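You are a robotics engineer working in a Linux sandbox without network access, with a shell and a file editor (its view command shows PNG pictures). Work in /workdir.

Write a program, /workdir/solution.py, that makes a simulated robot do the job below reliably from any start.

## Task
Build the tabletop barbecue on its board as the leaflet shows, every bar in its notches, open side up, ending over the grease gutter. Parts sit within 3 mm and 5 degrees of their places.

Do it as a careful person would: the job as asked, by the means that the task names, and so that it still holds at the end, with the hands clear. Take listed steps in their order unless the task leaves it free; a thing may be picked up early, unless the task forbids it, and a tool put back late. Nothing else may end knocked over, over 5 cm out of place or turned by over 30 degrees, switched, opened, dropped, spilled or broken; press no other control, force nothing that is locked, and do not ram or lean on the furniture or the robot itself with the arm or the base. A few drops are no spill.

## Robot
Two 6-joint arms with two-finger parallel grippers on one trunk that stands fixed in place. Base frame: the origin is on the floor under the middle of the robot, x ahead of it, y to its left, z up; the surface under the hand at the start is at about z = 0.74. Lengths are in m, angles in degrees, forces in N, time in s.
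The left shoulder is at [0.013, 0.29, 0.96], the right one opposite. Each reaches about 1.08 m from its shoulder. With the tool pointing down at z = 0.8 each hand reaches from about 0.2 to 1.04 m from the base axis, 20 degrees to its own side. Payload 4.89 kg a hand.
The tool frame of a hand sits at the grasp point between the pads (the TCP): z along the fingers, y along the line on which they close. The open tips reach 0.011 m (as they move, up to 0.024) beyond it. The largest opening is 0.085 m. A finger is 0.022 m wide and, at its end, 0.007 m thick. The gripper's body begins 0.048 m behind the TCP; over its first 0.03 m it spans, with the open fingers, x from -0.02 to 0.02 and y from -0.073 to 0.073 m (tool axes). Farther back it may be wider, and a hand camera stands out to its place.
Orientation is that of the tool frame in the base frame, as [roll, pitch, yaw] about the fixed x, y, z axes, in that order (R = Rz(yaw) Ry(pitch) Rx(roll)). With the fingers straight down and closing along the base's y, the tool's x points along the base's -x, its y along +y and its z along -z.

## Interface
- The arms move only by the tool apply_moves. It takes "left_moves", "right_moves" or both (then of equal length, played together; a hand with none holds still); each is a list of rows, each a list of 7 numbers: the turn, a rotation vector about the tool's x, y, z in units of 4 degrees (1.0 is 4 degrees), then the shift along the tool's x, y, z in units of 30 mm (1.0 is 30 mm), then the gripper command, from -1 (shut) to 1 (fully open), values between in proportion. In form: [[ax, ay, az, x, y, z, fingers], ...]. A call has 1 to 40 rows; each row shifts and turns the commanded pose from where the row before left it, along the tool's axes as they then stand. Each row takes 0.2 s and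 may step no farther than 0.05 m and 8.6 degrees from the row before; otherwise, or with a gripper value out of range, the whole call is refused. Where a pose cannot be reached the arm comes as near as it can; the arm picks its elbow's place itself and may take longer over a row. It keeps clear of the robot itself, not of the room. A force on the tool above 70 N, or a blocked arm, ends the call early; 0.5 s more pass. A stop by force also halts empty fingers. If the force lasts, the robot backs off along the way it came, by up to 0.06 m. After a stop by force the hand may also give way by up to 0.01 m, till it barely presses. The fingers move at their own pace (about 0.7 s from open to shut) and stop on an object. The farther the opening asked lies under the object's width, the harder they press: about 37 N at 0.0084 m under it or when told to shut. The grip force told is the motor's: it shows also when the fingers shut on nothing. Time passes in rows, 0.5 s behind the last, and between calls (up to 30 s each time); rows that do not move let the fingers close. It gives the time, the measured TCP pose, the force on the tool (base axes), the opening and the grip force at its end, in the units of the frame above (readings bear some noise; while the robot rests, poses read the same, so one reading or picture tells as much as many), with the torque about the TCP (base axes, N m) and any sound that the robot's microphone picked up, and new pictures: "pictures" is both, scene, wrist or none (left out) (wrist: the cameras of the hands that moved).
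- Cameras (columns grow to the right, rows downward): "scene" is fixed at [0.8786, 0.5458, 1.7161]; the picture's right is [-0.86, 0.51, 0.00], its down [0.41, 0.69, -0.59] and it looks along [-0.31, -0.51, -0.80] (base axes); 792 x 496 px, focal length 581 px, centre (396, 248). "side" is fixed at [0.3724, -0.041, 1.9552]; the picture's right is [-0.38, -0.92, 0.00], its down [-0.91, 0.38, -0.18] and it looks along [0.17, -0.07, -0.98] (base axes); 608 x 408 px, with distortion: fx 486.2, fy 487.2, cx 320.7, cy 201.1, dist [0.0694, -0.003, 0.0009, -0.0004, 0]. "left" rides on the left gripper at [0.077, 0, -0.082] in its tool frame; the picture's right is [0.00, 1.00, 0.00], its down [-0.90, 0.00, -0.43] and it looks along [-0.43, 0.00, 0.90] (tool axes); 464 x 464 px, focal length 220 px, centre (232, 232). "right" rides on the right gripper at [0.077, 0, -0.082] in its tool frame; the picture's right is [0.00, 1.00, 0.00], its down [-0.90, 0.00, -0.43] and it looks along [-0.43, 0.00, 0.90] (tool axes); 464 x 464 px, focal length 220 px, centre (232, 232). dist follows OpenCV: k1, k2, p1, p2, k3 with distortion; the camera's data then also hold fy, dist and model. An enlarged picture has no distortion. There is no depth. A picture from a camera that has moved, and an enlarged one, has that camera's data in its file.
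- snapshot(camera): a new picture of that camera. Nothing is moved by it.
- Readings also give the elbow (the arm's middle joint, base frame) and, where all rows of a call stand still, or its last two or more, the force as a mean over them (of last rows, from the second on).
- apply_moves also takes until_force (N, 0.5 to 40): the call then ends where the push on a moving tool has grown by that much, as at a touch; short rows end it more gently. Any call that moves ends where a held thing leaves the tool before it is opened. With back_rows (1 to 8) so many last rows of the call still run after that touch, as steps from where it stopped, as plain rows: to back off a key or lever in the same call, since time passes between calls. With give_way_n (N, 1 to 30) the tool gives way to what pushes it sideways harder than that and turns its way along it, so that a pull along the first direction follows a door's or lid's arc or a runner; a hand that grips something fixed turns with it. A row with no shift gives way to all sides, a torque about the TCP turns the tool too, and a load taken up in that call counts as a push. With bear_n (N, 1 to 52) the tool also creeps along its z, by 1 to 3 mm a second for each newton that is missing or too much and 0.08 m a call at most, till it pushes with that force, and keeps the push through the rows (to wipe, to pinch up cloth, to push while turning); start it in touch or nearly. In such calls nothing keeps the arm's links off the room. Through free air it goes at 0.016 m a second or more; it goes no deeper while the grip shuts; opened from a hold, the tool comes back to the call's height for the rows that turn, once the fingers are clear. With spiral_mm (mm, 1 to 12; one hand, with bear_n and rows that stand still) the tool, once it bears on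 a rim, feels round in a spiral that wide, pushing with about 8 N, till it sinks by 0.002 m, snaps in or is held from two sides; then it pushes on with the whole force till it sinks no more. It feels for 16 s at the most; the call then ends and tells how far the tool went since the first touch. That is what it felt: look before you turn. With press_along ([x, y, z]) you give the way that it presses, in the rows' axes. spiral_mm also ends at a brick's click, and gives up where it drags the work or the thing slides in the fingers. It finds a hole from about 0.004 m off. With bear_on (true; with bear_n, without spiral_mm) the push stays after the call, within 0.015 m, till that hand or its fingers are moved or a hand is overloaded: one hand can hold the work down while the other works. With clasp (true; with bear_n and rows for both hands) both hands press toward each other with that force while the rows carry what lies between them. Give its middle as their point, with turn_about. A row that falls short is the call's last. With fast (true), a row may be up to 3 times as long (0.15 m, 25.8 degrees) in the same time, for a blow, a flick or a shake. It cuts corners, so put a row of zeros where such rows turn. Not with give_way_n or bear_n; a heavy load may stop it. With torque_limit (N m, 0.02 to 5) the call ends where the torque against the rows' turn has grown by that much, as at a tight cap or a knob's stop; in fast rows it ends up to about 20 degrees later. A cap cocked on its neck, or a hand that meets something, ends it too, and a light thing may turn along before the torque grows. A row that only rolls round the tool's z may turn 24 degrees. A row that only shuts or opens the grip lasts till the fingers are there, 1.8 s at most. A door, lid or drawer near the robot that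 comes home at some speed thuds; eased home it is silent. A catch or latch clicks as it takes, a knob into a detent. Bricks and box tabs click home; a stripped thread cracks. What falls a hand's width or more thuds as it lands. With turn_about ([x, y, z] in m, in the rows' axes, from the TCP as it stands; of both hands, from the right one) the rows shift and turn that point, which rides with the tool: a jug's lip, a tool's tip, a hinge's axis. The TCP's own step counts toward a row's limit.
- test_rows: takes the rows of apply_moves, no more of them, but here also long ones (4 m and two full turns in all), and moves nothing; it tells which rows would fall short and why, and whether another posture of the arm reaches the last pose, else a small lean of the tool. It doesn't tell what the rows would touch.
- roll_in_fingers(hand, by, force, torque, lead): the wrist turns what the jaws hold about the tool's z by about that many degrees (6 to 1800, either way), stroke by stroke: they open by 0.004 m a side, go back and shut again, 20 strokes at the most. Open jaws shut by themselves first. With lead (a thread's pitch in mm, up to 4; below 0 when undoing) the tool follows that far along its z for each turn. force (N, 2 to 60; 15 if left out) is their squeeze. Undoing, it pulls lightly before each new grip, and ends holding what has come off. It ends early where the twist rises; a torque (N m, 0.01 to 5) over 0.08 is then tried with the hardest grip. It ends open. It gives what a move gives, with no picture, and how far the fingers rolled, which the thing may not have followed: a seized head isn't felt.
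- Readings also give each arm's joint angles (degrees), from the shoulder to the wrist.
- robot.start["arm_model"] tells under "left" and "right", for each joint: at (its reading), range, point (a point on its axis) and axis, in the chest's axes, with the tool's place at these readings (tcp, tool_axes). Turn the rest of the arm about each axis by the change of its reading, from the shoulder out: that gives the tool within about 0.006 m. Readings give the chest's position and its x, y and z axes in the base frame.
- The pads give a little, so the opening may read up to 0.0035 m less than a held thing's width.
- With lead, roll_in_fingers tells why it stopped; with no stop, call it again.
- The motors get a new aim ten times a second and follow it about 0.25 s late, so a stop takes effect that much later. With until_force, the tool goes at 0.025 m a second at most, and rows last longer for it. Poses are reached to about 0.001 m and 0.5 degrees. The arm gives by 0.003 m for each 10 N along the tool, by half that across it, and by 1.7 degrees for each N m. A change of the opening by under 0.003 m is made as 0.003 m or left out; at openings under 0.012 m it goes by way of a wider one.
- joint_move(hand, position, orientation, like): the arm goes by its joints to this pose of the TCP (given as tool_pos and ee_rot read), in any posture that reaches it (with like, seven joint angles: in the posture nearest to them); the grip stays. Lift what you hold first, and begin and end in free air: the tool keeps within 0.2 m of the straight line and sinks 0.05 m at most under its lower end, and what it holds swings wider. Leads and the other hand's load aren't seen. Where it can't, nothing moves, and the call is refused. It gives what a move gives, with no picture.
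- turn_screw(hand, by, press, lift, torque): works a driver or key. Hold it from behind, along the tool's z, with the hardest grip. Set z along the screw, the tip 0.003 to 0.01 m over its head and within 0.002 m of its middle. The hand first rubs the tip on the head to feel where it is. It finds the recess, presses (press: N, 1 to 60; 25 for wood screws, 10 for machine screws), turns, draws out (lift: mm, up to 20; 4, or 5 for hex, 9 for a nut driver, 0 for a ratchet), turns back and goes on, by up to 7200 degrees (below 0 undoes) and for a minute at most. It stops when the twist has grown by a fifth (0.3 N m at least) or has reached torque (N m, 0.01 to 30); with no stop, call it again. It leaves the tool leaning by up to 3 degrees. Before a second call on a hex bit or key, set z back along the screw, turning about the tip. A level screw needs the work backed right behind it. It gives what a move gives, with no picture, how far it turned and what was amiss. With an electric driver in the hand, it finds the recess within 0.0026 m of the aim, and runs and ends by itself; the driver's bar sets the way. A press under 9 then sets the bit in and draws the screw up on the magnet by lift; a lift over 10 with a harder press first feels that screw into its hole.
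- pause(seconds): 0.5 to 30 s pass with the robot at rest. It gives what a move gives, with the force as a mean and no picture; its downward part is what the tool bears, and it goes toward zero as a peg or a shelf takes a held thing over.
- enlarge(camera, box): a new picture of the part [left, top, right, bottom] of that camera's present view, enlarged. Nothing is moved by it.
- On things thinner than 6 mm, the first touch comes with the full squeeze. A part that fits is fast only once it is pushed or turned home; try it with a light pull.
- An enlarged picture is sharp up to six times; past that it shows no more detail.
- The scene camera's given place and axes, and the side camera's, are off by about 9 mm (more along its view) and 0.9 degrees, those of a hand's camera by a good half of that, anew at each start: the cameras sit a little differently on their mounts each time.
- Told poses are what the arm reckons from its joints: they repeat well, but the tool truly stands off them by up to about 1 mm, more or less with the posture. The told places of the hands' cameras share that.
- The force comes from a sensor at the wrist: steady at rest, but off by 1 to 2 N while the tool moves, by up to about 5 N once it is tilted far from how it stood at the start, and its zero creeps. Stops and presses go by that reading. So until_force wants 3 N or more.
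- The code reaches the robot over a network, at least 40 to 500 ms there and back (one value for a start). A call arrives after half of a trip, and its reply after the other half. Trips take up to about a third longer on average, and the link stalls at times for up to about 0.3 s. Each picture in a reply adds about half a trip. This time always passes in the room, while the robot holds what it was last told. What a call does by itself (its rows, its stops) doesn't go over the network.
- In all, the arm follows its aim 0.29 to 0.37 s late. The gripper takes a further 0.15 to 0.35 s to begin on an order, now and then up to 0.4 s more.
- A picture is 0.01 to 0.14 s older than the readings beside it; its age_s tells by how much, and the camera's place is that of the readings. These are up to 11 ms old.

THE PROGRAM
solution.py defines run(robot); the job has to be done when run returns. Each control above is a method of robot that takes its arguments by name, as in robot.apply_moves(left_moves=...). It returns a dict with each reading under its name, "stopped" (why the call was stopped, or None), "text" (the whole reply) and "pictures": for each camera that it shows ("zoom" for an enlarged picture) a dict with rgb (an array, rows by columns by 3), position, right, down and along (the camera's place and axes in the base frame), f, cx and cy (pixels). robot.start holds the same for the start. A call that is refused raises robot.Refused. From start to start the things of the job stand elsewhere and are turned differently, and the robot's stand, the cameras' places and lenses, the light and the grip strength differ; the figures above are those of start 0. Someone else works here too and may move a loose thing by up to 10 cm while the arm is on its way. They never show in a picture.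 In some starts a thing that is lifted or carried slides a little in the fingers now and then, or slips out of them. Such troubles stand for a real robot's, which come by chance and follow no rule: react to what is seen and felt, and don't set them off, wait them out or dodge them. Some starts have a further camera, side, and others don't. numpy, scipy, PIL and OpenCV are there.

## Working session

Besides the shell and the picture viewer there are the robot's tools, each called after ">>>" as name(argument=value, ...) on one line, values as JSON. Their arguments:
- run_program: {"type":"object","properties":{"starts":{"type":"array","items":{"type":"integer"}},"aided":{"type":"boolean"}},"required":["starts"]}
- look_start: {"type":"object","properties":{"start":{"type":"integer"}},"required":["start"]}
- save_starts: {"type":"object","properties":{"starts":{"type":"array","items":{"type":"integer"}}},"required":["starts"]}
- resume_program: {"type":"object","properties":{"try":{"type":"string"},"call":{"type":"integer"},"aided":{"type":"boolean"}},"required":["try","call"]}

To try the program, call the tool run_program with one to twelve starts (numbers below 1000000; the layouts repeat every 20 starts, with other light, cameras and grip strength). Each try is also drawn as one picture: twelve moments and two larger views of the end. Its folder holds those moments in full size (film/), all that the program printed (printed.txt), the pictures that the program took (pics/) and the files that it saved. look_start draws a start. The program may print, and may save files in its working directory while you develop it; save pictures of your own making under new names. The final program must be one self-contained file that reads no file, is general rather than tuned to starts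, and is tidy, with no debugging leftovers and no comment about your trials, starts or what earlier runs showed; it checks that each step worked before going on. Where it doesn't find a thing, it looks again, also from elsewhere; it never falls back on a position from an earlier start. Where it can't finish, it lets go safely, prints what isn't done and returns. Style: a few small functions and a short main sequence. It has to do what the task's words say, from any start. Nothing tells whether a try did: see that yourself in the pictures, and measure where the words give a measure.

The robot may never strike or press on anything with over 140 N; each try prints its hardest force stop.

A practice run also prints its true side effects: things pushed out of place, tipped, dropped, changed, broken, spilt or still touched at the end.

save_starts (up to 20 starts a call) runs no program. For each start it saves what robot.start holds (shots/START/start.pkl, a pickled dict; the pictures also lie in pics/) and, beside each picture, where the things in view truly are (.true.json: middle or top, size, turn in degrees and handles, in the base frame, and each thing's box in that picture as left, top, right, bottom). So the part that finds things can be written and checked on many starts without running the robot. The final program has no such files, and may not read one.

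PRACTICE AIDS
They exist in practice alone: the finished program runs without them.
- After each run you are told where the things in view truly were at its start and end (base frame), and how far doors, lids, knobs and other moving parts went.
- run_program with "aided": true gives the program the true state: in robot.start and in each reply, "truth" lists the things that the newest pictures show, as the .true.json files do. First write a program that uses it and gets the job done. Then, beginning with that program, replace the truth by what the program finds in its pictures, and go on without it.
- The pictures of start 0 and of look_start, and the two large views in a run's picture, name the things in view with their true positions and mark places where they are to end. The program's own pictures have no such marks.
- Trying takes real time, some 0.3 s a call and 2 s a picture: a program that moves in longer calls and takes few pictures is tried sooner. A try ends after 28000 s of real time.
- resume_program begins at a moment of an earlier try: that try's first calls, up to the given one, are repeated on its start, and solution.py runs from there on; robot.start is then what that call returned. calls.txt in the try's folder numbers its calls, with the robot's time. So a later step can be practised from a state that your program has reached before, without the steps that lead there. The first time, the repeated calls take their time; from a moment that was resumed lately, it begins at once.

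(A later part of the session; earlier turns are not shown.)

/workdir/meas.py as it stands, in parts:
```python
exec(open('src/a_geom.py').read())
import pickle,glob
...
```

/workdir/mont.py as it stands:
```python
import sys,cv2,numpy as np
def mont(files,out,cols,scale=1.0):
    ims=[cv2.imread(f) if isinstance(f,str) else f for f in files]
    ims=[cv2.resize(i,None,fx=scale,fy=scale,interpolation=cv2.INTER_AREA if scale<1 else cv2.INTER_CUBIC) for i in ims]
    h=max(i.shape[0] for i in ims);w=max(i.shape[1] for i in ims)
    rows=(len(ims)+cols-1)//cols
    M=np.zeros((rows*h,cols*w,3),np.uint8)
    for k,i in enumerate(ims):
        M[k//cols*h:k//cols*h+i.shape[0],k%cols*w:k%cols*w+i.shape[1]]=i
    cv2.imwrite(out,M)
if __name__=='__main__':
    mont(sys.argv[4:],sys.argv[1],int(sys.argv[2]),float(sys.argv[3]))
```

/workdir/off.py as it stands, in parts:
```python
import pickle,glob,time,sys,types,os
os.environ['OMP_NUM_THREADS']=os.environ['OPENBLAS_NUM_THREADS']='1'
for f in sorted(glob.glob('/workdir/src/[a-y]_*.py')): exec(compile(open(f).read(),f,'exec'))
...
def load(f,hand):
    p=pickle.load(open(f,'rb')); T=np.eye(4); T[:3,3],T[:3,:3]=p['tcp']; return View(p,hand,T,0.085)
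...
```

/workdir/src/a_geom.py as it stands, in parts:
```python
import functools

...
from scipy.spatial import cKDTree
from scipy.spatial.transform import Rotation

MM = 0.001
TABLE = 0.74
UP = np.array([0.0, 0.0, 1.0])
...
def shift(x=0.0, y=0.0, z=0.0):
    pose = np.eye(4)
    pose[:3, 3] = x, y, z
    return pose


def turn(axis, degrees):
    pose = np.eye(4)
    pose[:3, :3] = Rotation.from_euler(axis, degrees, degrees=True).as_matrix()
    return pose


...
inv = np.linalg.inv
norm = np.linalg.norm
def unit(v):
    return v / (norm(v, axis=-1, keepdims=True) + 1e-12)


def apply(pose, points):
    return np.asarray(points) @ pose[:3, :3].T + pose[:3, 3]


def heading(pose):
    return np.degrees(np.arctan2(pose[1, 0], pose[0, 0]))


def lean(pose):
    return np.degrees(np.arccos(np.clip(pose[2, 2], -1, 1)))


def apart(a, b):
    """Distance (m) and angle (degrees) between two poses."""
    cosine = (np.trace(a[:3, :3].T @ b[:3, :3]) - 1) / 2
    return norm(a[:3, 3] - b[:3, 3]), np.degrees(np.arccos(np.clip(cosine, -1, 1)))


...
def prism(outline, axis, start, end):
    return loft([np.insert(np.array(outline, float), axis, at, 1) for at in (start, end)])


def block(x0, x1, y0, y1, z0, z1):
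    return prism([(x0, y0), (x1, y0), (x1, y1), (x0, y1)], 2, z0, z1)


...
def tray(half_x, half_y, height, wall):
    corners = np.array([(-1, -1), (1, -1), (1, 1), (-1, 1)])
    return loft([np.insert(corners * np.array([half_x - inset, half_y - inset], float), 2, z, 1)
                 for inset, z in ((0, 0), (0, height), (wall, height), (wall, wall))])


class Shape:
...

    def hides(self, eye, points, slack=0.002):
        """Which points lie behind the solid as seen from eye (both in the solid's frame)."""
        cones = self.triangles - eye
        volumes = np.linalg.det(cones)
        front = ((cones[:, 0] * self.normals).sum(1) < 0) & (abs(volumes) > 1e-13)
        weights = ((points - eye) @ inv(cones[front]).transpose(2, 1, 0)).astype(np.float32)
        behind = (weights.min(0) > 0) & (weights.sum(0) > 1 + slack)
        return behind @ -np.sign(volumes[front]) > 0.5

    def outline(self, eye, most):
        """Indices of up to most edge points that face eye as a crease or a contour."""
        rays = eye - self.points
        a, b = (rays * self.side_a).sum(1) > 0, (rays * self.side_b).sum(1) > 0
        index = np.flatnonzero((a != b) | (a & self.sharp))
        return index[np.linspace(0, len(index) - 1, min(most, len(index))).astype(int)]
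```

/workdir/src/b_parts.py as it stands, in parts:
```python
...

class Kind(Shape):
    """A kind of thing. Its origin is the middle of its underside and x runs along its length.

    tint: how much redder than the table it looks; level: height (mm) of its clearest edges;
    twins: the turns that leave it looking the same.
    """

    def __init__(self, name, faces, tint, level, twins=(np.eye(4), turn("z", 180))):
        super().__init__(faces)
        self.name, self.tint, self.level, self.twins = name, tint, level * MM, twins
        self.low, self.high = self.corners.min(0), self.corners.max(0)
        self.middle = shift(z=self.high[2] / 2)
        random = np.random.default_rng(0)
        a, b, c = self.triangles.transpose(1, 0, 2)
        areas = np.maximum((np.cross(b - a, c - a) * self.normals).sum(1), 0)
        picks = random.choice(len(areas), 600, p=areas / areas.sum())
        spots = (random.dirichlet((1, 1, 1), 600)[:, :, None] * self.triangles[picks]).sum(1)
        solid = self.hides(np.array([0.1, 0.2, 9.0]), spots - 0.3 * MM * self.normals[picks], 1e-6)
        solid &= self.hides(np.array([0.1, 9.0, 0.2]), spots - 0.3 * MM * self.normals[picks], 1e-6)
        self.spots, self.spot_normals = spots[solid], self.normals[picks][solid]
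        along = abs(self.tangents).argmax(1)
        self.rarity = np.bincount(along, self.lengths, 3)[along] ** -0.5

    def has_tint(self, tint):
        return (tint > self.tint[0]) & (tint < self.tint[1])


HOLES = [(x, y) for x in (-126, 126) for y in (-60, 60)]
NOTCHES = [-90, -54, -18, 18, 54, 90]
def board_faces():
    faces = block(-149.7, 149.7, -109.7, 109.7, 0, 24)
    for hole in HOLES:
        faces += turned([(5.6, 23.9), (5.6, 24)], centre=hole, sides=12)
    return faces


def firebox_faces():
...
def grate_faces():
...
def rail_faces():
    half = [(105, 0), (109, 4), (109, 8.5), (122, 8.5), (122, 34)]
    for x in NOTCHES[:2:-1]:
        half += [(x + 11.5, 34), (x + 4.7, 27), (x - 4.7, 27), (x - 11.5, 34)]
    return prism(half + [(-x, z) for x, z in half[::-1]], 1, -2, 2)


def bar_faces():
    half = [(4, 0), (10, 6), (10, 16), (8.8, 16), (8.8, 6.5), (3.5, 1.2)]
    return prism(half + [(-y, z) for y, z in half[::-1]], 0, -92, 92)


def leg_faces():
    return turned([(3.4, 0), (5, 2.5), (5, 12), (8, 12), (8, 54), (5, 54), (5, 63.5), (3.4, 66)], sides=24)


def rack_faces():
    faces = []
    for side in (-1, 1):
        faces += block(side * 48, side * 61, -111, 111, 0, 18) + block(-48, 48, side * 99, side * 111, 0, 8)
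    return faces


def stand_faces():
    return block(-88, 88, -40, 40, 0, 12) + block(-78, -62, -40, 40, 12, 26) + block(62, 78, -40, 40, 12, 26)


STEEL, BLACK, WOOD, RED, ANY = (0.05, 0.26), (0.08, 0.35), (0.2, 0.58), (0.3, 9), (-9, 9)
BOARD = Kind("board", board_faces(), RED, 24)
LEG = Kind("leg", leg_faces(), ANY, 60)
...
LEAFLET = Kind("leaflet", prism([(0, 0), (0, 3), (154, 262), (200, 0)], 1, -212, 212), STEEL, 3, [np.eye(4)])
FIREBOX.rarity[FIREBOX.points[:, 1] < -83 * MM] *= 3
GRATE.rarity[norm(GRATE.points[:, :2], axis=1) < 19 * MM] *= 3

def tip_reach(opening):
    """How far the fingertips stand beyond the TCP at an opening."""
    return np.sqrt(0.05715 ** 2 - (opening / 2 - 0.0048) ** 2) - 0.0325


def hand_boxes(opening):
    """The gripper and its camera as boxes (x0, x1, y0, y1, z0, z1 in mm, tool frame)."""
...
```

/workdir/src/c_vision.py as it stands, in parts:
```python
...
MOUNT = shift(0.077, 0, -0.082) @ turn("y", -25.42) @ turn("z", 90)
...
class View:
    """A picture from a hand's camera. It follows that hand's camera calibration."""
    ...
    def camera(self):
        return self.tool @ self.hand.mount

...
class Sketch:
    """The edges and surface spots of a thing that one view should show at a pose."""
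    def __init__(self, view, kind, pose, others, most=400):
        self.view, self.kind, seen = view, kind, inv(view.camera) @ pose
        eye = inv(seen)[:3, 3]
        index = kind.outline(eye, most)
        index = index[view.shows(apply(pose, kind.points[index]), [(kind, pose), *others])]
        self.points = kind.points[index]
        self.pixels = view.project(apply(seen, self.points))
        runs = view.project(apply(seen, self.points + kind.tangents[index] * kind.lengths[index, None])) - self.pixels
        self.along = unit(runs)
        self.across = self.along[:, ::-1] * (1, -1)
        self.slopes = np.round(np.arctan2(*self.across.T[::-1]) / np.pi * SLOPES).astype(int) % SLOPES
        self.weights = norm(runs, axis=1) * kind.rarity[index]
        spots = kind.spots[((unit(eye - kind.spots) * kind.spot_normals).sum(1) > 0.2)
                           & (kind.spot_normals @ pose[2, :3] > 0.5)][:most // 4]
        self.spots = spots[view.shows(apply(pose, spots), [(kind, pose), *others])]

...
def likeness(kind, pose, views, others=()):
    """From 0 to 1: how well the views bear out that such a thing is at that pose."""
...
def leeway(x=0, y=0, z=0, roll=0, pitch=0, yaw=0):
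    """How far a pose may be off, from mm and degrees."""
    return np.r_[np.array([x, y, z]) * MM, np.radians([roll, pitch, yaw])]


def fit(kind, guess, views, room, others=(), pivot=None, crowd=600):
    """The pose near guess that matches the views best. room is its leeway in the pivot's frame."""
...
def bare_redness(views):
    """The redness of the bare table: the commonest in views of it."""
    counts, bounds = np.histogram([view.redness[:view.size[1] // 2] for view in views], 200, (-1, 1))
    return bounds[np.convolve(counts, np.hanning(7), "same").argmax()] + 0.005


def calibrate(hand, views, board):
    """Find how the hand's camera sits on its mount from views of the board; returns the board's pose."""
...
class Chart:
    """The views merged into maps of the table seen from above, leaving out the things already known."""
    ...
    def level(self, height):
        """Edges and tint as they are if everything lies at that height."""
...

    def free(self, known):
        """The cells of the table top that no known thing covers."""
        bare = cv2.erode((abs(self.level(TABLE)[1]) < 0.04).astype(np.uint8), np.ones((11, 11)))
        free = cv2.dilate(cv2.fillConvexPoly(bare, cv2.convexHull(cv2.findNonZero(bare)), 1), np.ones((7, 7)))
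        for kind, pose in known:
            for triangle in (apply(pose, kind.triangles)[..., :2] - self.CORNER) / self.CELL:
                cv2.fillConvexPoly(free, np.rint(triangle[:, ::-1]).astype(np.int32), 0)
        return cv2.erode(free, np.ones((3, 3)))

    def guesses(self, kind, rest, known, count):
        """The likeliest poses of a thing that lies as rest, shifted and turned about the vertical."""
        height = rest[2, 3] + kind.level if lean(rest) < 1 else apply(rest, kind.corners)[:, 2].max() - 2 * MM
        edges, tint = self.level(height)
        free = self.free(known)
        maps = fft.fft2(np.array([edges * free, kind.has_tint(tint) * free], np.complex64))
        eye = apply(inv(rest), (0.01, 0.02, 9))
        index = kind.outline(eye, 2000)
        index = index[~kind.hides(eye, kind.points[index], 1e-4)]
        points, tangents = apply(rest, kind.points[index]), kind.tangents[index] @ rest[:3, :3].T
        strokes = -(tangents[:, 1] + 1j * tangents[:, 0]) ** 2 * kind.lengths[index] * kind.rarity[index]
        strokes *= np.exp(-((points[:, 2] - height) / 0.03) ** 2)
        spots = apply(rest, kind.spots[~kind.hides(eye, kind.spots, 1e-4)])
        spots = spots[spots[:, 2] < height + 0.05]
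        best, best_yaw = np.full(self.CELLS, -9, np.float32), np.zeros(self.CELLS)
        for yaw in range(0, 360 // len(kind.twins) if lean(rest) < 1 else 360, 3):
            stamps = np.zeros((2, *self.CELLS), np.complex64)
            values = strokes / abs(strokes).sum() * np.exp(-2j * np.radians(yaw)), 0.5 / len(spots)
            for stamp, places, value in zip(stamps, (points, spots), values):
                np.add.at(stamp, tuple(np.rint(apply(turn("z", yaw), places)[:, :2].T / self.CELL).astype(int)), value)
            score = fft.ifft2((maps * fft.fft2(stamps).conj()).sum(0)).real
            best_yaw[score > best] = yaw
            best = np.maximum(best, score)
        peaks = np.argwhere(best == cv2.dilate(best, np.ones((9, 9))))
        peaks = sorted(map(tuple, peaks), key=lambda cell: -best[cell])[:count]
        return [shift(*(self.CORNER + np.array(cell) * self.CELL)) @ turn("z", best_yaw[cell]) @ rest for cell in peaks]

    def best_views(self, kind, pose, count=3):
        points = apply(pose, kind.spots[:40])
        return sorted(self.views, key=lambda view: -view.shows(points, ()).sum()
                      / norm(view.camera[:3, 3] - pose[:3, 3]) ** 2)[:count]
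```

View /workdir/v/t21.png

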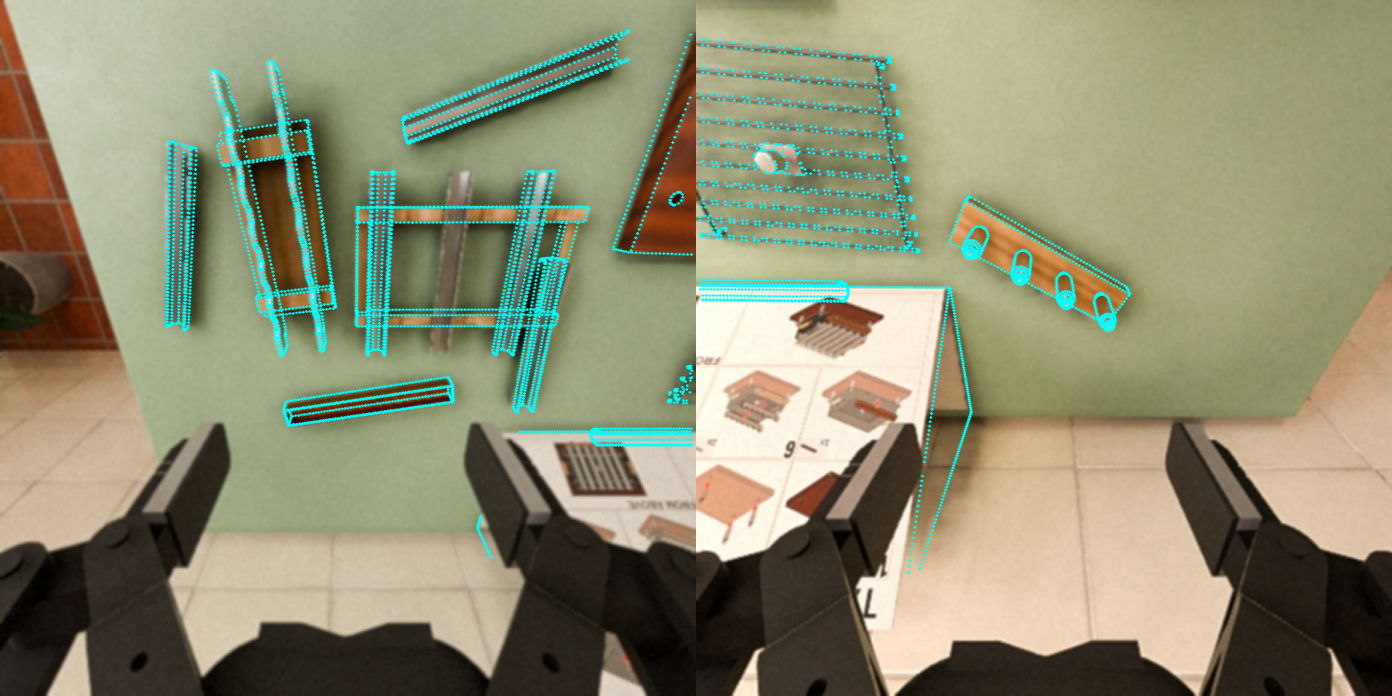

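```bash
cd /workdir && df -h . | tail -1 && ls runs/005_start21/pics | head -8 && head -5 runs/005_start21/calls.txt && du -sh runs/005_start21/pics && cat runs/005_start21/pics/002_left.json; cp solution.py survey_script.py
python3 - <<'EOF'
p='src/a_geom.py'; s=open(p).read()
s=s.replace('''    def hides(self, eye, points, slack=0.002):
        """Which points lie behind the solid as seen from eye (both in the solid's frame)."""
        cones = self.triangles - eye
        volumes = np.linalg.det(cones)
        front = ((cones[:, 0] * self.normals).sum(1) < 0) & (abs(volumes) > 1e-13)
''','''    def hides(self, eye, points, slack=0.002, see_through=False):
        """Which points lie behind the solid as seen from eye (both in the solid's frame)."""
        cones = self.triangles - eye
        volumes = np.linalg.det(cones)
        front = (see_through | ((cones[:, 0] * self.normals).sum(1) < 0)) & (abs(volumes) > 1e-13)
''')
s=s.replace('''    def outline(''','''    def contains(self, points):
        return self.hides(np.array([0.31, 0.43, 0.59]), points, 0, see_through=True)

    def outline(''')
open(p,'w').write(s)

p='src/b_parts.py'; s=open(p).read()
a=s.index('class Kind'); b=s.index('    def has_tint')
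s=s[:a]+'''SAME, HALF_TURN, DOWN = np.eye(4), turn("z", 180), turn("y", 180)


class Kind(Shape):
    """A kind of thing. Its origin is the middle of its underside and x runs along its length.

    tint: how much redder than the table it looks; level: height (mm) of its clearest edges;
    sure: the likeness from which it counts as seen; twins: the turns that leave it the same.
    """

    def __init__(self, name, count, faces, tint, level, sure, twins=(SAME, HALF_TURN)):
        super().__init__(faces)
        self.name, self.count, self.tint, self.level, self.sure, self.twins = name, count, tint, level * MM, sure, twins
        self.middle = shift(z=self.corners[:, 2].max() / 2)
        random = np.random.default_rng(0)
        a, b, c = self.triangles.transpose(1, 0, 2)
        areas = np.maximum((np.cross(b - a, c - a) * self.normals).sum(1), 0) / 2
        picks = random.choice(len(areas), 400 + int(areas.sum() / (7 * MM) ** 2), p=areas / areas.sum())
        spots = (random.dirichlet((1, 1, 1), len(picks))[:, :, None] * self.triangles[picks]).sum(1)
        solid = self.contains(spots - 0.3 * MM * self.normals[picks])
        self.spots, self.spot_normals = spots[solid], self.normals[picks][solid]
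        self.cloud = np.vstack([self.spots, self.points[self.sharp]])
        along = abs(self.tangents).argmax(1)
        self.rarity = np.bincount(along, self.lengths, 3)[along] ** -0.5

'''+s[b:]
a=s.index('BOARD = Kind'); b=s.index('FIREBOX.rarity')
s=s[:a]+'''SPINS = [turn("z", angle) for angle in range(0, 360, 30)]
LEG_ENDS = SAME, shift(z=66 * MM) @ DOWN
BOARD = Kind("board", 1, board_faces(), RED, 24, 0.5)
LEG = Kind("leg", 4, leg_faces(), ANY, 60, 0.3, [spin @ end for spin in SPINS for end in LEG_ENDS])
FIREBOX = Kind("firebox", 1, firebox_faces(), BLACK, 58, 0.45, [SAME])
GRATE = Kind("coal grate", 1, grate_faces(), ANY, 15, 0.4)
GUTTER = Kind("grease gutter", 1, tray(106, 12.5, 20, 1.2), RED, 16, 0.45)
RAIL = Kind("notched rail", 2, rail_faces(), ANY, 32, 0.35)
BAR = Kind("grill bar", 6, bar_faces(), STEEL, 12, 0.48)
HOLDER = Kind("leg holder", 1, block(-94.7, 94.7, -21.6, 21.6, 0, 20), WOOD, 20, 0.55)
STAND = Kind("rail stand", 1, stand_faces(), WOOD, 14, 0.35)
RACK = Kind("bar rack", 1, rack_faces(), WOOD, 14, 0.33)
LEAFLET = Kind("leaflet", 1, prism([(0, 0), (0, 3), (154, 262), (200, 0)], 1, -212, 212), STEEL, 3, 0.6, [SAME])
'''+s[b:]
s=s.replace('''def tip_reach(''','''Step = collections.namedtuple("Step", "kind base seat depth")
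STEPS = [
    *(Step(LEG, BOARD, shift(x * MM, y * MM, 12 * MM), 12 * MM) for x, y in HOLES),
    Step(FIREBOX, BOARD, shift(z=66 * MM), 12 * MM),
    Step(GRATE, FIREBOX, shift(z=2 * MM), 56 * MM),
    Step(GUTTER, FIREBOX, shift(0, -96.5 * MM, 26 * MM), 32 * MM),
    *(Step(RAIL, FIREBOX, shift(0, y * MM, z * MM), (58 - z) * MM) for y, z in ((-52, 34), (52, 37.5))),
    *(Step(BAR, FIREBOX, shift(x * MM, -8 * MM, 62.5 * MM) @ turn("zx", (90, 1.9)), 7 * MM) for x in NOTCHES),
]


# ---------------------------------------------------------------- the gripper

WIDE = 0.085


def tip_reach(''')
s+='''

Grip = collections.namedtuple("Grip", "pose width opening cost")


def grips(frames, width, opening, places=(0,), leans=(0, -15, 15, -30, 30)):
    """Grips with the fingertips at the origin of each frame, coming down its z and closing along its y."""
    return [Grip(frame @ shift(x * MM, 0, 8 * MM) @ turn("y", tilt) @ side @ DOWN @ shift(z=8 * MM - tip_reach(width * MM)),
                 width * MM, opening * MM, abs(x) / 30 + abs(tilt) / 15)
            for frame in frames for x in places for tilt in leans for side in (SAME, HALF_TURN)]


ALONG = (0, -25, 25, -50, 50, -75, 75)
GRIPS = {
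    LEG: grips([end @ spin @ shift(z=31 * MM) for spin in SPINS[:6] for end in LEG_ENDS], 16, 32, leans=(0, -20, 20, -45, 45)),
    FIREBOX: grips([shift(0, y * MM, 24 * MM) for y in (-81, 81)], 2, 24, (0, -30, 30), (0, -15, 15)),
    GRATE: grips([spin @ shift(z=21 * MM) for spin in SPINS[:6]], 16, 36),
    GUTTER: grips([shift(0, y * MM, 7.5 * MM) for y in (-11.9, 11.9)], 1.2, 13, ALONG),
    RAIL: grips([shift(z=12 * MM)], 4, 20, ALONG),
    BAR: grips([shift(z=9 * MM)], 20, 28, ALONG),
}
'''
open(p,'w').write(s)
p='src/a_geom.py'; s=open(p).read()
s=s.replace("import functools","import collections\nimport functools"); open(p,'w').write(s)

p='src/c_vision.py'; s=open(p).read()
s=s.replace('''        bare = cv2.erode((abs(self.level(TABLE)[1]) < 0.04).astype(np.uint8), np.ones((11, 11)))
        free = cv2.dilate(cv2.fillConvexPoly(bare, cv2.convexHull(cv2.findNonZero(bare)), 1), np.ones((7, 7)))
''','''        free = self.table_top()
''')
s=s.replace('''    def free(self, known):''','''    def table_top(self):
        bare = cv2.erode((abs(self.level(TABLE)[1]) < 0.04).astype(np.uint8), np.ones((11, 11)))
        _, patches, sizes, _ = cv2.connectedComponentsWithStats(bare)
        bare[sizes[patches, cv2.CC_STAT_AREA] < bare.sum() / 20] = 0
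        return cv2.dilate(cv2.fillConvexPoly(bare, cv2.convexHull(cv2.findNonZero(bare)), 1), np.ones((9, 9)))

    def free(self, known):''')
s=s.replace("360 // len(kind.twins) if lean(rest) < 1 else 360","360 // len(kind.twins) if lean(rest) < 1 else 360")
s=s.replace('''        spots = kind.spots[((unit(eye - kind.spots) * kind.spot_normals).sum(1) > 0.2)
                           & (kind.spot_normals @ pose[2, :3] > 0.5)][:most // 4]
''','''        spots, normals = kind.spots[:600], kind.spot_normals[:600]
        spots = spots[((unit(eye - spots) * normals).sum(1) > 0.2) & (normals @ pose[2, :3] > 0.5)][:most // 4]
''')
open(p,'w').write(s)
EOF
cat > src/d_hand.py <<'EOF'


# ---------------------------------------------------------------- moving

STRETCH, ROLL = 0.812, 170


class Mishap(Exception):
    """A step did not go as planned."""


class Hand:
    """One arm with its gripper and camera."""

    def __init__(self, robot, side):
        self.robot, self.side, self.sign = robot, side, 1 if side == "left" else -1
        self.base = np.add(robot.start["chest position"], robot.start["arm_model"][side]["point"][0])
        self.rest = shift(0.42, 0.58 * self.sign, 1.04) @ DOWN
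        self.mount, self.table_redness, self.opening = MOUNT, 0.0, WIDE
        self.read(robot.start)

    def read(self, reply):
        self.pose = shift(*reply[f"{self.side}_tool_pos"]) @ turn("xyz", reply[f"{self.side}_ee_rot"])
        self.width, self.reply = reply[f"{self.side}_grip_width"], reply

    def wrist(self, pose):
        """The tool's pose with the last joint at zero, and the places of the three wrist joints."""
        along = unit(pose[:3, 2])
        centre = pose[:3, 3] - 0.242 * along
        x, y, _ = centre - self.base
        bearing = np.arctan2(y, x) + self.sign * np.arcsin(0.134 / max(np.hypot(x, y), 0.134))
        sideways = np.array([-np.sin(bearing), np.cos(bearing), 0])
        back = unit(np.cross(sideways, along))
        neutral = shift(*pose[:3, 3])
        neutral[:3, :3] = np.array([back, np.cross(along, back), along]).T
        return neutral, np.cumsum([centre, 0.1 * back, 0.134 * self.sign * sideways], 0)

    def posture(self, pose):
        """How far the arm is stretched (m) and its last joint is turned (degrees) at a pose."""
        neutral, joints = self.wrist(pose)
        return norm(joints[2] - self.base), heading(neutral[:3, :3].T @ pose[:3, :3])

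    def strain(self, pose):
        stretch, roll = self.posture(pose)
        if not 0.2 < stretch < STRETCH or abs(roll) > ROLL:
            return np.inf
        return (stretch / STRETCH) ** 4 + (roll / ROLL) ** 2 / 2

    def within_reach(self, pose):
        while self.posture(pose)[0] > STRETCH:
            pose = shift(*unit(self.base[:2] - pose[:2, 3]) * 3 * MM) @ pose
        return pose

    def path(self, start, goal, stride):
        """Poses along a straight line; the last joint turns within its range."""
        first, last = self.posture(start)[1], self.posture(goal)[1]
        count = int(max(apart(start, goal)[0] / stride, abs(last - first) / 8)) + 1
        while True:
            poses = [self.wrist(start + (goal - start) * s)[0] @ turn("z", first + (last - first) * s)
                     for s in np.linspace(0, 1, count + 1)]
            if all(apart(a, b)[1] < 8.4 for a, b in zip(poses, poses[1:])):
                return poses[1:]
            count += 1

    def send(self, steps, **options):
        rows = [[*Rotation.from_matrix(step[:3, :3]).as_rotvec(degrees=True) / 4, *step[:3, 3] / 0.03,
                 2 * self.opening / WIDE - 1] for step in steps]
        for first in range(0, len(rows), 40):
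            moves = {f"{self.side}_moves": np.array(rows[first:first + 40]).tolist()}
            self.read(self.robot.apply_moves(**moves, **options))
            if self.reply["stopped"]:
                return self.reply["stopped"]
        return None

    def move(self, *goals, stride=0.04, touch=None):
        """Go through the goals. With touch (N), stop at a contact; tells whether the way was free."""
        poses = [self.pose]
        for goal in goals:
            poses += self.path(poses[-1], goal, stride)
        stop = self.send([inv(a) @ b for a, b in zip(poses, poses[1:])], **({"until_force": touch} if touch else {}))
        if stop and not (touch and "as was asked" in stop):
            raise Mishap(stop)
        return not stop

    def set_fingers(self, opening):
        if opening != self.opening:
            self.opening = opening
            self.send([SAME])

    def look(self):
        self.send([SAME], pictures="wrist")
        return View(self.reply["pictures"][self.side], self, self.pose, self.width)
EOF
cat > src/e_scene.py <<'EOF'


# ---------------------------------------------------------------- what is on the table

class Thing:
    def __init__(self, kind, pose):
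        self.kind, self.pose, self.step = kind, pose, None

    def __iter__(self):
        return iter((self.kind, self.pose))


def overlap(a, b):
    """Whether two things would have to share some space."""
    points = apply(inv(b.pose) @ a.pose, a.kind.spots[:200])
    points = points[((points > b.kind.corners.min(0) - 3 * MM) & (points < b.kind.corners.max(0) + 3 * MM)).all(1)]
    if len(points) < 20:
        return False
    return b.kind.contains(points).sum() > 20 or (cKDTree(b.kind.cloud).query(points)[0] < 3 * MM).sum() > 50


class Scene:
    """The things found so far."""

    def __init__(self):
        self.things, self.wall = [], 2.0

    def every(self, kind):
        return [thing for thing in self.things if thing.kind is kind]

    def besides(self, thing):
        return [other for other in self.things if other is not thing]

    def guesses(self, chart, kind):
        if kind is LEG:
            return [holder.pose @ shift(x * MM, 0, 8 * MM) for holder in self.every(HOLDER) for x in (-72, -24, 24, 72)]
        if kind is RAIL:
            return [stand.pose @ shift(0, y * MM, 12 * MM) for stand in self.every(STAND) for y in (-22, 22)]
        guesses = [guess for z in ((0, 12) if kind is BAR else (0,))
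                   for guess in chart.guesses(kind, shift(z=TABLE + z * MM), self.things, 2 * kind.count + 1)]
        return guesses + [guess @ HALF_TURN for guess in guesses if len(kind.twins) == 1]

    def discover(self, chart, kind):
        """Add the things of a kind that are missing and that the chart's views show."""
        if len(self.every(kind)) == kind.count:
            return
        finds = []
        for guess in self.guesses(chart, kind):
            views = chart.best_views(kind, guess)
            pose = fit(kind, guess, views, leeway(3, 3) if kind is LEG else leeway(12, 7, yaw=4), self.things, crowd=240)
            finds.append((likeness(kind, pose, views, self.things), Thing(kind, pose)))
        for score, thing in sorted(finds, key=lambda find: -find[0]):
            if score > kind.sure and len(self.every(kind)) < kind.count:
                if not any(overlap(thing, other) for other in self.things):
                    self.things.append(thing)

    def refit(self, thing, views, room, **options):
        """Correct a thing's pose; tells whether the views do show it there."""
        others = self.besides(thing)
        pose = fit(thing.kind, thing.pose, views, room, others, **options)
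        if likeness(thing.kind, pose, views, others) < thing.kind.sure:
            return False
        thing.pose = pose
        return True

    def cloud(self, skip=None):
        return np.vstack([np.zeros((1, 3))] + [apply(pose, kind.cloud) for kind, pose in self.besides(skip)])

    def clearance(self, hand, tool, boxes, cloud):
        """The least gap between the room and the arm's wrist with the boxes that its tool carries."""
        low, high = boxes[:, None, ::2] * MM, boxes[:, None, 1::2] * MM
        points = apply(inv(tool), cloud)
        points = points[((points > low.min(0) - 0.04) & (points < high.max(0) + 0.04)).all(1)]
        gap = np.maximum(low - points, points - high).max(2).min(initial=0.04)
        centres, spans = apply(tool, (low + high)[:, 0] / 2), (high - low)[:, 0] / 2 @ abs(tool[:3, :3]).T
        joints = hand.wrist(tool)[1]
        return min(gap, (centres - spans)[:, 2].min() - TABLE, self.wall - (centres + spans)[:, 0].max(),
                   cdist(joints, cloud).min() - 0.075, joints[:, 2].min() - 0.075 - TABLE,
                   self.wall - joints[:, 0].max() - 0.075)
EOF
sed -i 's/^from scipy.spatial.transform/from scipy.spatial.distance import cdist\nfrom scipy.spatial.transform/' src/a_geom.py
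cat > src/f_job.py <<'EOF'


# ---------------------------------------------------------------- the job

HOVER = shift(z=0.045)
SURVEY = [(0.5, 0.52, 0), (0.8, 0.56, 10), (0.65, 0.42, 0), (0.8, 0.32, 10), (0.5, 0.28, 0), (0.65, 0.16, 0),
          (0.78, 0.06, 10), (0.5, 0.03, 0)]
KINDS = [LEAFLET, FIREBOX, GRATE, HOLDER, LEG, STAND, RAIL, GUTTER, BAR, RACK]


class Builder:
    def __init__(self, robot):
        self.hands, self.scene = [Hand(robot, "left"), Hand(robot, "right")], Scene()

    def travel(self, hand, goal, load=None):
        """Go to a pose over the top of everything, with the other arm out of the way."""
        for other in self.hands:
            if other is not hand and goal is not hand.rest and apart(other.pose, other.rest)[0] > 0.02:
                self.travel(other, other.rest)
        boxes, cloud = hand_boxes(hand.width), self.scene.cloud(load)
        if load:
            held = inv(hand.pose) @ load.pose
            corners = apply(held, load.kind.corners) / MM
            boxes = np.vstack([boxes, np.c_[corners.min(0), corners.max(0)].ravel()])
        far = apart(hand.pose, goal)[0] > 0.15
        for height in np.arange(0, 0.3, 0.02) + max(hand.pose[2, 3], goal[2, 3], TABLE + 0.15 * far):
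            ends = [hand.within_reach(shift(z=height - pose[2, 3]) @ pose) for pose in (hand.pose, goal)]
            if all(self.scene.clearance(hand, pose, boxes, cloud) > (0.035 if far else 0.01)
                   for pose in hand.path(*ends, 0.03)):
                break
        hand.move(*ends, goal)
        if load:
            load.pose = hand.pose @ held

    def survey(self):
        """Look over the whole table with both hands, and calibrate their cameras on the board."""
        views = []
        for hand in self.hands:
            own = []
            for x, y, tilt in SURVEY:
                self.travel(hand, shift(x, y * hand.sign, 1.02) @ turn("y", -tilt) @ DOWN)
                own.append(hand.look())
            hand.table_redness = bare_redness(own)
            if not self.scene.things:
                self.scene.things.append(Thing(BOARD, Chart(own).guesses(BOARD, shift(z=TABLE), [], 1)[0]))
            board = self.scene.things[0]
            close = Chart(own).best_views(*board)
            for yaw, z in ((-90, 0.22), (0, 0.14), (90, 0.22)):
                self.travel(hand, shift(*board.pose[:3, 3] + z * UP) @ turn("z", yaw - 25 * hand.sign) @ DOWN)
                close.append(hand.look())
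            board.pose = calibrate(hand, close, board.pose)
            views += own
        chart = Chart(views)
        self.scene.wall = Chart.CORNER[0] + Chart.CELL * np.flatnonzero(chart.table_top().any(1)).max()
        for kind in KINDS:
            self.scene.discover(chart, kind)

    def seats(self, step):
        base = self.scene.every(step.base)[0]
        return [base.pose @ step.seat @ twin for twin in (BOARD if step.kind is FIREBOX else step.kind).twins]

    def plan(self, thing, seats):
        """The hand, grip and seat with which the thing is best both taken and put in."""
        cloud, options = self.scene.cloud(thing), []

        def strain(hand, tool, lift):
            return max(hand.strain(tool), hand.strain(shift(z=lift) @ tool)) if lean(tool) < 50 else np.inf

        def tightness(hand, tool, grip):
            gap = self.scene.clearance(hand, tool, hand_boxes(grip.opening), cloud)
            return 1.5 * max(0.0, 1 - gap / (4 * MM)) if gap > -1.5 * MM else np.inf

        for hand in self.hands:
            for grip in GRIPS[thing.kind]:
                cost = grip.cost + strain(hand, thing.pose @ grip.pose, 0.045)
                if cost < np.inf:
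                    options += [(cost + strain(hand, seat @ grip.pose, 0.1), hand, grip, seat) for seat in seats]
        least, best = np.inf, None
        for cost, hand, grip, seat in sorted(options, key=lambda option: option[0]):
            for pose in (thing.pose, seat):
                cost += tightness(hand, pose @ grip.pose, grip) if cost < least else 0
            if cost < least:
                least, best = cost, (hand, grip, seat)
        if not best:
            raise Mishap(f"no way to grip the {thing.kind.name}")
        return best

    def side_view(self, hand, tool):
        """A view of the place of a grip from higher up and beside it."""
        cloud = self.scene.cloud()
        poses = [hand.within_reach(shift(z=0.1) @ tool @ shift(-0.03, y, 0)) for y in (-0.07, 0.07)]
        self.travel(hand, max(poses, key=lambda pose: self.scene.clearance(hand, pose, hand_boxes(hand.width), cloud)
                              - hand.posture(pose)[0] / 100))
        return hand.look()

    def pick(self, thing, seats):
        hand, grip, seat = self.plan(thing, seats)
        hand.set_fingers(grip.opening)
        views = [self.side_view(hand, thing.pose @ grip.pose)]
        self.travel(hand, HOVER @ thing.pose @ grip.pose)
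        views.append(hand.look())
        if not self.scene.refit(thing, views, leeway(5, 5, yaw=3 * (thing.kind is not LEG))):
            raise Mishap(f"the {thing.kind.name} is not where it was")
        tool = thing.pose @ grip.pose
        hand.move(HOVER @ tool)
        if not hand.move(tool, stride=4 * MM, touch=5):
            hand.move(HOVER @ tool)
            raise Mishap(f"something is in the way of the {thing.kind.name}")
        hand.set_fingers(0)
        hand.move(HOVER @ tool, stride=0.01)
        if abs(hand.width - grip.width) > 4 * MM:
            raise Mishap(f"missed the {thing.kind.name}")
        thing.pose = hand.pose @ inv(grip.pose)
        return hand, grip, seat

    def place(self, step, thing, hand, grip, seat):
        base = self.scene.every(step.base)[0]
        seat = inv(base.pose) @ seat

        def above(height):
            return shift(z=height) @ base.pose @ seat @ inv(held)

        held = inv(hand.pose) @ thing.pose
        self.travel(hand, above(step.depth + 0.035), thing)
        views = []
        for height in (step.depth + 7 * MM, 0):
            thing.pose = hand.pose @ held
            views.append(hand.look())
            self.scene.refit(thing, views[-1:], leeway(8, 0.5, 5, 1, 6, 1), pivot=hand.pose)
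            self.scene.refit(base, views, leeway(2, 2, yaw=1), crowd=0)
            held = inv(hand.pose) @ thing.pose
            hand.move(above((thing.pose - base.pose @ seat)[2, 3]), stride=4 * MM, touch=6)
            hand.move(above(height), stride=4 * MM if height else 2 * MM, touch=6)
        thing.pose = hand.pose @ held
        hand.set_fingers(grip.opening)
        hand.move(HOVER @ above(0), stride=0.01)
        views = [hand.look(), self.side_view(hand, above(0))]
        self.scene.refit(base, views, leeway(2, 2, yaw=1), crowd=0)
        self.scene.refit(thing, views, leeway(5, 5, 3, 3, 3, 3 * (thing.kind is not LEG)))
        print(step.kind.name, np.round((inv(base.pose @ seat) @ thing.pose)[:3, 3] * 1000, 1), round(apart(base.pose @ seat, thing.pose)[1], 1))
        thing.step = step

    def do(self, step):
        seats = self.seats(step)
        thing = min((thing for thing in self.scene.every(step.kind) if not thing.step),
                    key=lambda thing: apart(thing.pose, seats[0])[0])
        self.place(step, thing, *self.pick(thing, seats))


def run(robot):
    builder = Builder(robot)
    builder.survey()
    for step in STEPS:
        builder.do(step)
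EOF
cat > src/z_dev.py <<'EOF'


# ================= development wrapper (not part of the final program)
import pickle, time, traceback
_LOG, _REPLIES, _FITS = [], [], []
_say = print
def print(*a): _LOG.append(f"[{len(_REPLIES)-1}] " + " ".join(str(x) for x in a))
class _Rec:
    def __init__(s, r): s._r = r; s.start = r.start; s.Refused = r.Refused; s._keep('start', {}, r.start)
    def _keep(s, name, k, o):
        d = {a: b for a, b in o.items() if a not in ('pictures',)}
        d['pictures'] = {c: {a: b for a, b in p.items() if a != 'rgb'} for c, p in (o.get('pictures') or {}).items()}
        d['_call'] = (name, k); _REPLIES.append(d)
        if o.get('stopped'): print('STOP', o['stopped'][:70], [o.get(h + '_contact_force') for h in ('left', 'right') if h + '_moves' in k])
    def __getattr__(s, name):
        def f(**k):
            o = getattr(s._r, name)(**k); s._keep(name, k, o); return o
        return f
_vinit = View.__init__
def _vi(self, *a, **k): _vinit(self, *a, **k); self.call = len(_REPLIES) - 1
View.__init__ = _vi
_refit = Scene.refit
def _rf(self, thing, views, room, **o):
    g = thing.pose; ok = _refit(self, thing, views, room, **o); others = self.besides(thing)
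    _FITS.append(dict(kind=thing.kind.name, guess=g, pose=thing.pose, ok=ok, room=room, o=o, calls=[v.call for v in views], mounts=[v.hand.mount for v in views], red=[v.hand.table_redness for v in views], others=[(k.name, p) for k, p in others]))
    P = o.get('pivot', g @ thing.kind.middle); d = inv(P) @ thing.pose @ inv(g) @ P
    print('  fit', thing.kind.name, 'HELD' if 'pivot' in o else '', ok, [round(float(likeness(thing.kind, thing.pose, [v], others)), 2) for v in views], (d[:3, 3] * 1000).round(1), Rotation.from_matrix(d[:3, :3]).as_rotvec(degrees=True).round(1))
    return ok
Scene.refit = _rf
_run = run
def run(robot):
    t = time.process_time()
    try: _run(_Rec(robot))
    except Exception: print(traceback.format_exc()); _say(traceback.format_exc()[-250:])
    open('log.txt', 'w').write("\n".join(_LOG) + "\n"); pickle.dump((_REPLIES, _FITS), open('rec.pkl', 'wb'))
    _say('calls', len(_REPLIES), 'cpu', round(time.process_time() - t))
EOF
cat > build.sh <<'EOF'
#!/bin/bash
# build.sh dev|final
cd /workdir; if [ "$1" = final ]; then cat src/[a-y]_*.py > solution.py; else cat src/[a-z]_*.py > solution.py; fi; python3 -c "import solution" && wc -l solution.py
EOF
chmod +x build.sh; ./build.sh dev
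```

```text
/dev/vda        252G  2.0G   80G   3% /
000_left.json
000_left.png
000_right.json
000_right.png
000_scene.json
000_scene.png
000_side.json
000_side.png
1 2.3 s apply_moves
2 4.9 s apply_moves
3 7.6 s apply_moves
4 9.9 s apply_moves
5 12.1 s apply_moves
8.9M	runs/005_start21/pics
{"position": [0.4224, 0.5198, 1.1014], "right": [-0.0003, 1.0, -0.0012], "down": [0.9026, 0.0008, 0.4304], "along": [0.4304, -0.001, -0.9026], "f": 219.9, "cx": 232.0, "cy": 232.0, "age_s": 0.085}934 solution.py
```

>>> run_program(starts=[0], aided=true)

```text
start 0: the program ran to its end; ended at 105 s after 46 calls; force stops 0; side effects: none; picture: runs/006_start0/film.png
truly, at the start (base frame, m): grill board middle [0.499, -0.048, 0.752], turned -82.0 degrees; grill leg middle [0.748, 0.29, 0.781], turned -73.0 degrees; grill leg middle [0.762, 0.244, 0.781], turned -73.0 degrees; grill leg middle [0.776, 0.198, 0.781], turned -73.0 degrees; grill leg middle [0.79, 0.152, 0.781], turned -73.0 degrees; black firebox middle [0.529, 0.32, 0.769], turned -70.0 degrees; coal grate middle [0.761, -0.03, 0.759], turned -95.0 degrees; notched rail middle [0.621, -0.547, 0.769], turned -25.0 degrees; notched rail middle [0.602, -0.587, 0.769], turned -25.0 degrees; grill bar middle [0.625, -0.271, 0.76], turned -92.0 degrees; grill bar middle [0.624, -0.307, 0.76], turned -92.0 degrees; grill bar middle [0.623, -0.343, 0.76], turned -92.0 degrees; grill bar middle [0.622, -0.379, 0.76], turned -92.0 degrees; grill bar middle [0.621, -0.415, 0.76], turned -92.0 degrees; grill bar middle [0.62, -0.451, 0.76], turned -92.0 degrees; copper grease gutter middle [0.827, -0.418, 0.75], turned 126.0 degrees
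truly, at the end (base frame, m): grill board middle [0.499, -0.048, 0.752], turned -82.0 degrees; grill leg middle [0.748, 0.29, 0.781], turned -73.0 degrees; grill leg middle [0.762, 0.244, 0.781], turned -73.0 degrees; grill leg middle [0.776, 0.198, 0.781], turned -73.0 degrees; grill leg middle [0.79, 0.152, 0.781], turned -73.0 degrees; black firebox middle [0.529, 0.32, 0.769], turned -70.0 degrees; coal grate middle [0.761, -0.03, 0.759], turned -95.0 degrees; notched rail middle [0.621, -0.547, 0.769], turned -25.0 degrees; notched rail middle [0.602, -0.587, 0.769], turned -25.0 degrees; grill bar middle [0.625, -0.271, 0.76], turned -92.0 degrees; grill bar middle [0.624, -0.307, 0.76], turned -92.0 degrees; grill bar middle [0.623, -0.343, 0.76], turned -92.0 degrees; grill bar middle [0.622, -0.379, 0.76], turned -92.0 degrees; grill bar middle [0.621, -0.415, 0.76], turned -92.0 degrees; grill bar middle [0.62, -0.451, 0.76], turned -92.0 degrees; copper grease gutter middle [0.827, -0.418, 0.75], turned 126.0 degrees
~~~~~~~~~~^^^^^^
  File "solution.py", line 889, in do
    thing = min((thing for thing in self.scene.every(step.kind) if not thing.step),
                key=lambda thing: apart(thing.pose, seats[0])[0])
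ValueError: min() iterable argument is empty

calls 47 cpu 16
```

```bash
cd /workdir && ls runs/006_start0/pics | tr '\n' ' ' | head -c 600; cat > rep.py <<'EOF'
# offline replay helpers: python3 rep.py RUN
import os,sys,glob
os.environ['OMP_NUM_THREADS']=os.environ['OPENBLAS_NUM_THREADS']='1'
for _f in sorted(glob.glob('/workdir/src/[a-z]_*.py')): exec(compile(open(_f).read(),_f,'exec'))
import types
cv2.setNumThreads(1)
from mont import mont
KN={'grill board':BOARD,'grill leg':LEG,'black firebox':FIREBOX,'coal grate':GRATE,'copper grease gutter':GUTTER,'notched rail':RAIL,'grill bar':BAR}
BY={k.name:k for k in globals().copy().values() if isinstance(k,Kind)}
class End(BaseException): pass
class Fake:
    class Refused(Exception): pass
    def __init__(s,run):
        s.d=glob.glob(f'/workdir/runs/{run}')[-1]+'/'; s.R,s.F=pickle.load(open(s.d+'rec.pkl','rb')); s.i=0
        ids=sorted({int(os.path.basename(f).split('_')[0]) for f in glob.glob(s.d+'pics/*.png')})
        s.ids=dict(zip([i for i,r in enumerate(s.R) if r['pictures']],ids)); s.start=s.reply(0)
    def reply(s,i):
        r=dict(s.R[i]); r['pictures']={c:dict(p,rgb=cv2.imread(s.d+f'pics/{s.ids[i]:03d}_{c}.png')[...,::-1]) for c,p in r['pictures'].items()}; return r
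    def __getattr__(s,name):
        def f(**k):
            s.i+=1
            if s.i>=len(s.R) or s.R[s.i]['_call'][0]!=name or set(k)!=set(s.R[s.i]['_call'][1]): raise End(s.i)
            return s.reply(s.i)
        return f
    def view(s,i,mount=None,red=None):
        r=s.reply(i); c=list(r['pictures'])[0]; j=i
        h=c if c!='zoom' else r['_call'][1]['camera']
        while h+'_tool_pos' not in s.R[j]: j-=1
        if mount is None:
            for f in s.F:
                for cc,m,rd in zip(f['calls'],f['mounts'],f['red']):
                    if h in s.R[cc]['pictures']: mount,red=m,rd
        q=s.R[j]; return View(r['pictures'][c],types.SimpleNamespace(mount=MOUNT if mount is None else mount,table_redness=red or 0),shift(*q[h+'_tool_pos'])@turn('xyz',q[h+'_ee_rot']),q[h+'_grip_width'])
    def case(s,f): return BY[f['kind']],[s.view(*a) for a in zip(f['calls'],f['mounts'],f['red'])],[(BY[n],p) for n,p in f['others']]
def overlay(v,items,k=2,others=()):
    im=cv2.resize(np.clip(v.image[...,::-1],0,255).astype(np.uint8),None,fx=k,fy=k,interpolation=cv2.INTER_CUBIC)
    for kind,pose in items:
        for u in (Sketch(v,kind,pose,[o for o in others if tuple(o)[1] is not pose],1000).pixels+0.5)*k-0.5:
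            cv2.circle(im,tuple(int(x) for x in np.round(u*16)),12,(255,255,0),-1,cv2.LINE_AA,4)
    return im
if __name__=='__main__':
    try: _run(_Rec(Fake(sys.argv[1])))
    except End as e: print('replay ends',e)
    except Exception: print(traceback.format_exc())
    _say('\n'.join(_LOG))
EOF
cat > t4.py <<'EOF'
import rep
from rep import *
from builtins import print
b=Builder(Fake('006_start0')); b.survey()
print([t.kind.name for t in b.scene.things], b.scene.wall, [(k.name,len(k.spots)) for k in KINDS])
h=b.scene.every(HOLDER)
if h:
    t=Thing(LEG,h[0].pose@shift(0.024,0,0.008)); print(overlap(t,h[0]))
EOF
python3 t4.py
```

```text
000_left.json 000_left.png 000_right.json 000_right.png 000_scene.json 000_scene.png 000_side.json 000_side.png 004_left.json 004_left.png 006_left.json 006_left.png 009_left.json 009_left.png 012_left.json 012_left.png 014_left.json 014_left.png 017_left.json 017_left.png 020_left.json 020_left.png 022_left.json 022_left.png 026_left.json 026_left.png 029_left.json 029_left.png 032_left.json 032_left.png 036_right.json 036_right.png 039_right.json 039_right.png 041_right.json 041_right.png 044_right.json 044_right.png 047_right.json 047_right.png 049_right.json 049_right.png 052_right.json 05['board', 'leaflet', 'firebox', 'coal grate', 'leg holder', 'rail stand', 'notched rail', 'notched rail', 'grease gutter', 'grill bar', 'grill bar', 'grill bar', 'grill bar', 'grill bar', 'grill bar', 'bar rack'] 1.07 [('leaflet', 8138), ('firebox', 4213), ('coal grate', 917), ('leg holder', 923), ('leg', 464), ('rail stand', 1314), ('notched rail', 798), ('grease gutter', 987), ('grill bar', 724), ('bar rack', 1145)]
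True
```

```bash
cd /workdir && python3 - <<'EOF'
p='src/e_scene.py'; s=open(p).read()
s=s.replace('''    if len(points) < 20:
        return False
    return b.kind.contains(points).sum() > 20 or (cKDTree(b.kind.cloud).query(points)[0] < 3 * MM).sum() > 50
''','''    return len(points) > 45 and (a.kind is b.kind or b.kind.contains(points).sum() > 45)
''').replace("b.kind.corners.min(0) - 3 * MM","b.kind.corners.min(0)").replace("b.kind.corners.max(0) + 3 * MM","b.kind.corners.max(0)")
s=s.replace('''    points = points[((points > b.kind.corners.min(0)) & (points < b.kind.corners.max(0))).all(1)]
''','''    points = points[((points > b.kind.corners.min(0) - MM) & (points < b.kind.corners.max(0) + MM)).all(1)]
''')
open(p,'w').write(s)
EOF
./build.sh dev
```

```text
932 solution.py
```

>>> run_program(starts=[0], aided=true)

```text
start 0: the program ran to its end; ended at 105 s after 46 calls; force stops 0; side effects: none; picture: runs/007_start0/film.png
truly, at the start (base frame, m): grill board middle [0.499, -0.048, 0.752], turned -82.0 degrees; grill leg middle [0.748, 0.29, 0.781], turned -73.0 degrees; grill leg middle [0.762, 0.244, 0.781], turned -73.0 degrees; grill leg middle [0.776, 0.198, 0.781], turned -73.0 degrees; grill leg middle [0.79, 0.152, 0.781], turned -73.0 degrees; black firebox middle [0.529, 0.32, 0.769], turned -70.0 degrees; coal grate middle [0.761, -0.03, 0.759], turned -95.0 degrees; notched rail middle [0.621, -0.547, 0.769], turned -25.0 degrees; notched rail middle [0.602, -0.587, 0.769], turned -25.0 degrees; grill bar middle [0.625, -0.271, 0.76], turned -92.0 degrees; grill bar middle [0.624, -0.307, 0.76], turned -92.0 degrees; grill bar middle [0.623, -0.343, 0.76], turned -92.0 degrees; grill bar middle [0.622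, -0.379, 0.76], turned -92.0 degrees; grill bar middle [0.621, -0.415, 0.76], turned -92.0 degrees; grill bar middle [0.62, -0.451, 0.76], turned -92.0 degrees; copper grease gutter middle [0.827, -0.418, 0.75], turned 126.0 degrees
truly, at the end (base frame, m): grill board middle [0.499, -0.048, 0.752], turned -82.0 degrees; grill leg middle [0.748, 0.29, 0.781], turned -73.0 degrees; grill leg middle [0.762, 0.244, 0.781], turned -73.0 degrees; grill leg middle [0.776, 0.198, 0.781], turned -73.0 degrees; grill leg middle [0.79, 0.152, 0.781], turned -73.0 degrees; black firebox middle [0.529, 0.32, 0.769], turned -70.0 degrees; coal grate middle [0.761, -0.03, 0.759], turned -95.0 degrees; notched rail middle [0.621, -0.547, 0.769], turned -25.0 degrees; notched rail middle [0.602, -0.587, 0.769], turned -25.0 degrees; grill bar middle [0.625, -0.271, 0.76], turned -92.0 degrees; grill bar middle [0.624, -0.307, 0.76], turned -92.0 degrees; grill bar middle [0.623, -0.343, 0.76], turned -92.0 degrees; grill bar middle [0.622, -0.379, 0.76], turned -92.0 degrees; grill bar middle [0.621, -0.415, 0.76], turned -92.0 degrees; grill bar middle [0.62, -0.451, 0.76], turned -92.0 degrees; copper grease gutter middle [0.827, -0.418, 0.75], turned 126.0 degrees
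ne 839, in pick
    hand, grip, seat = self.plan(thing, seats)
                       ~~~~~~~~~^^^^^^^^^^^^^^
  File "solution.py", line 827, in plan
    raise Mishap(f"no way to grip the {thing.kind.name}")
<run_path>.Mishap: no way to grip the leg

calls 47 cpu 14
```

```bash
cd /workdir && cat $(ls -d runs/*_start0 | tail -1)/log.txt | cut -c1-170
```

```text
[46] Traceback (most recent call last):
  File "solution.py", line 929, in run
    try: _run(_Rec(robot))
         ~~~~^^^^^^^^^^^^^
  File "solution.py", line 896, in run
    builder.do(step)
    ~~~~~~~~~~^^^^^^
  File "solution.py", line 889, in do
    self.place(step, thing, *self.pick(thing, seats))
                             ~~~~~~~~~^^^^^^^^^^^^^^
  File "solution.py", line 839, in pick
    hand, grip, seat = self.plan(thing, seats)
                       ~~~~~~~~~^^^^^^^^^^^^^^
  File "solution.py", line 827, in plan
    raise Mishap(f"no way to grip the {thing.kind.name}")
<run_path>.Mishap: no way to grip the leg
```

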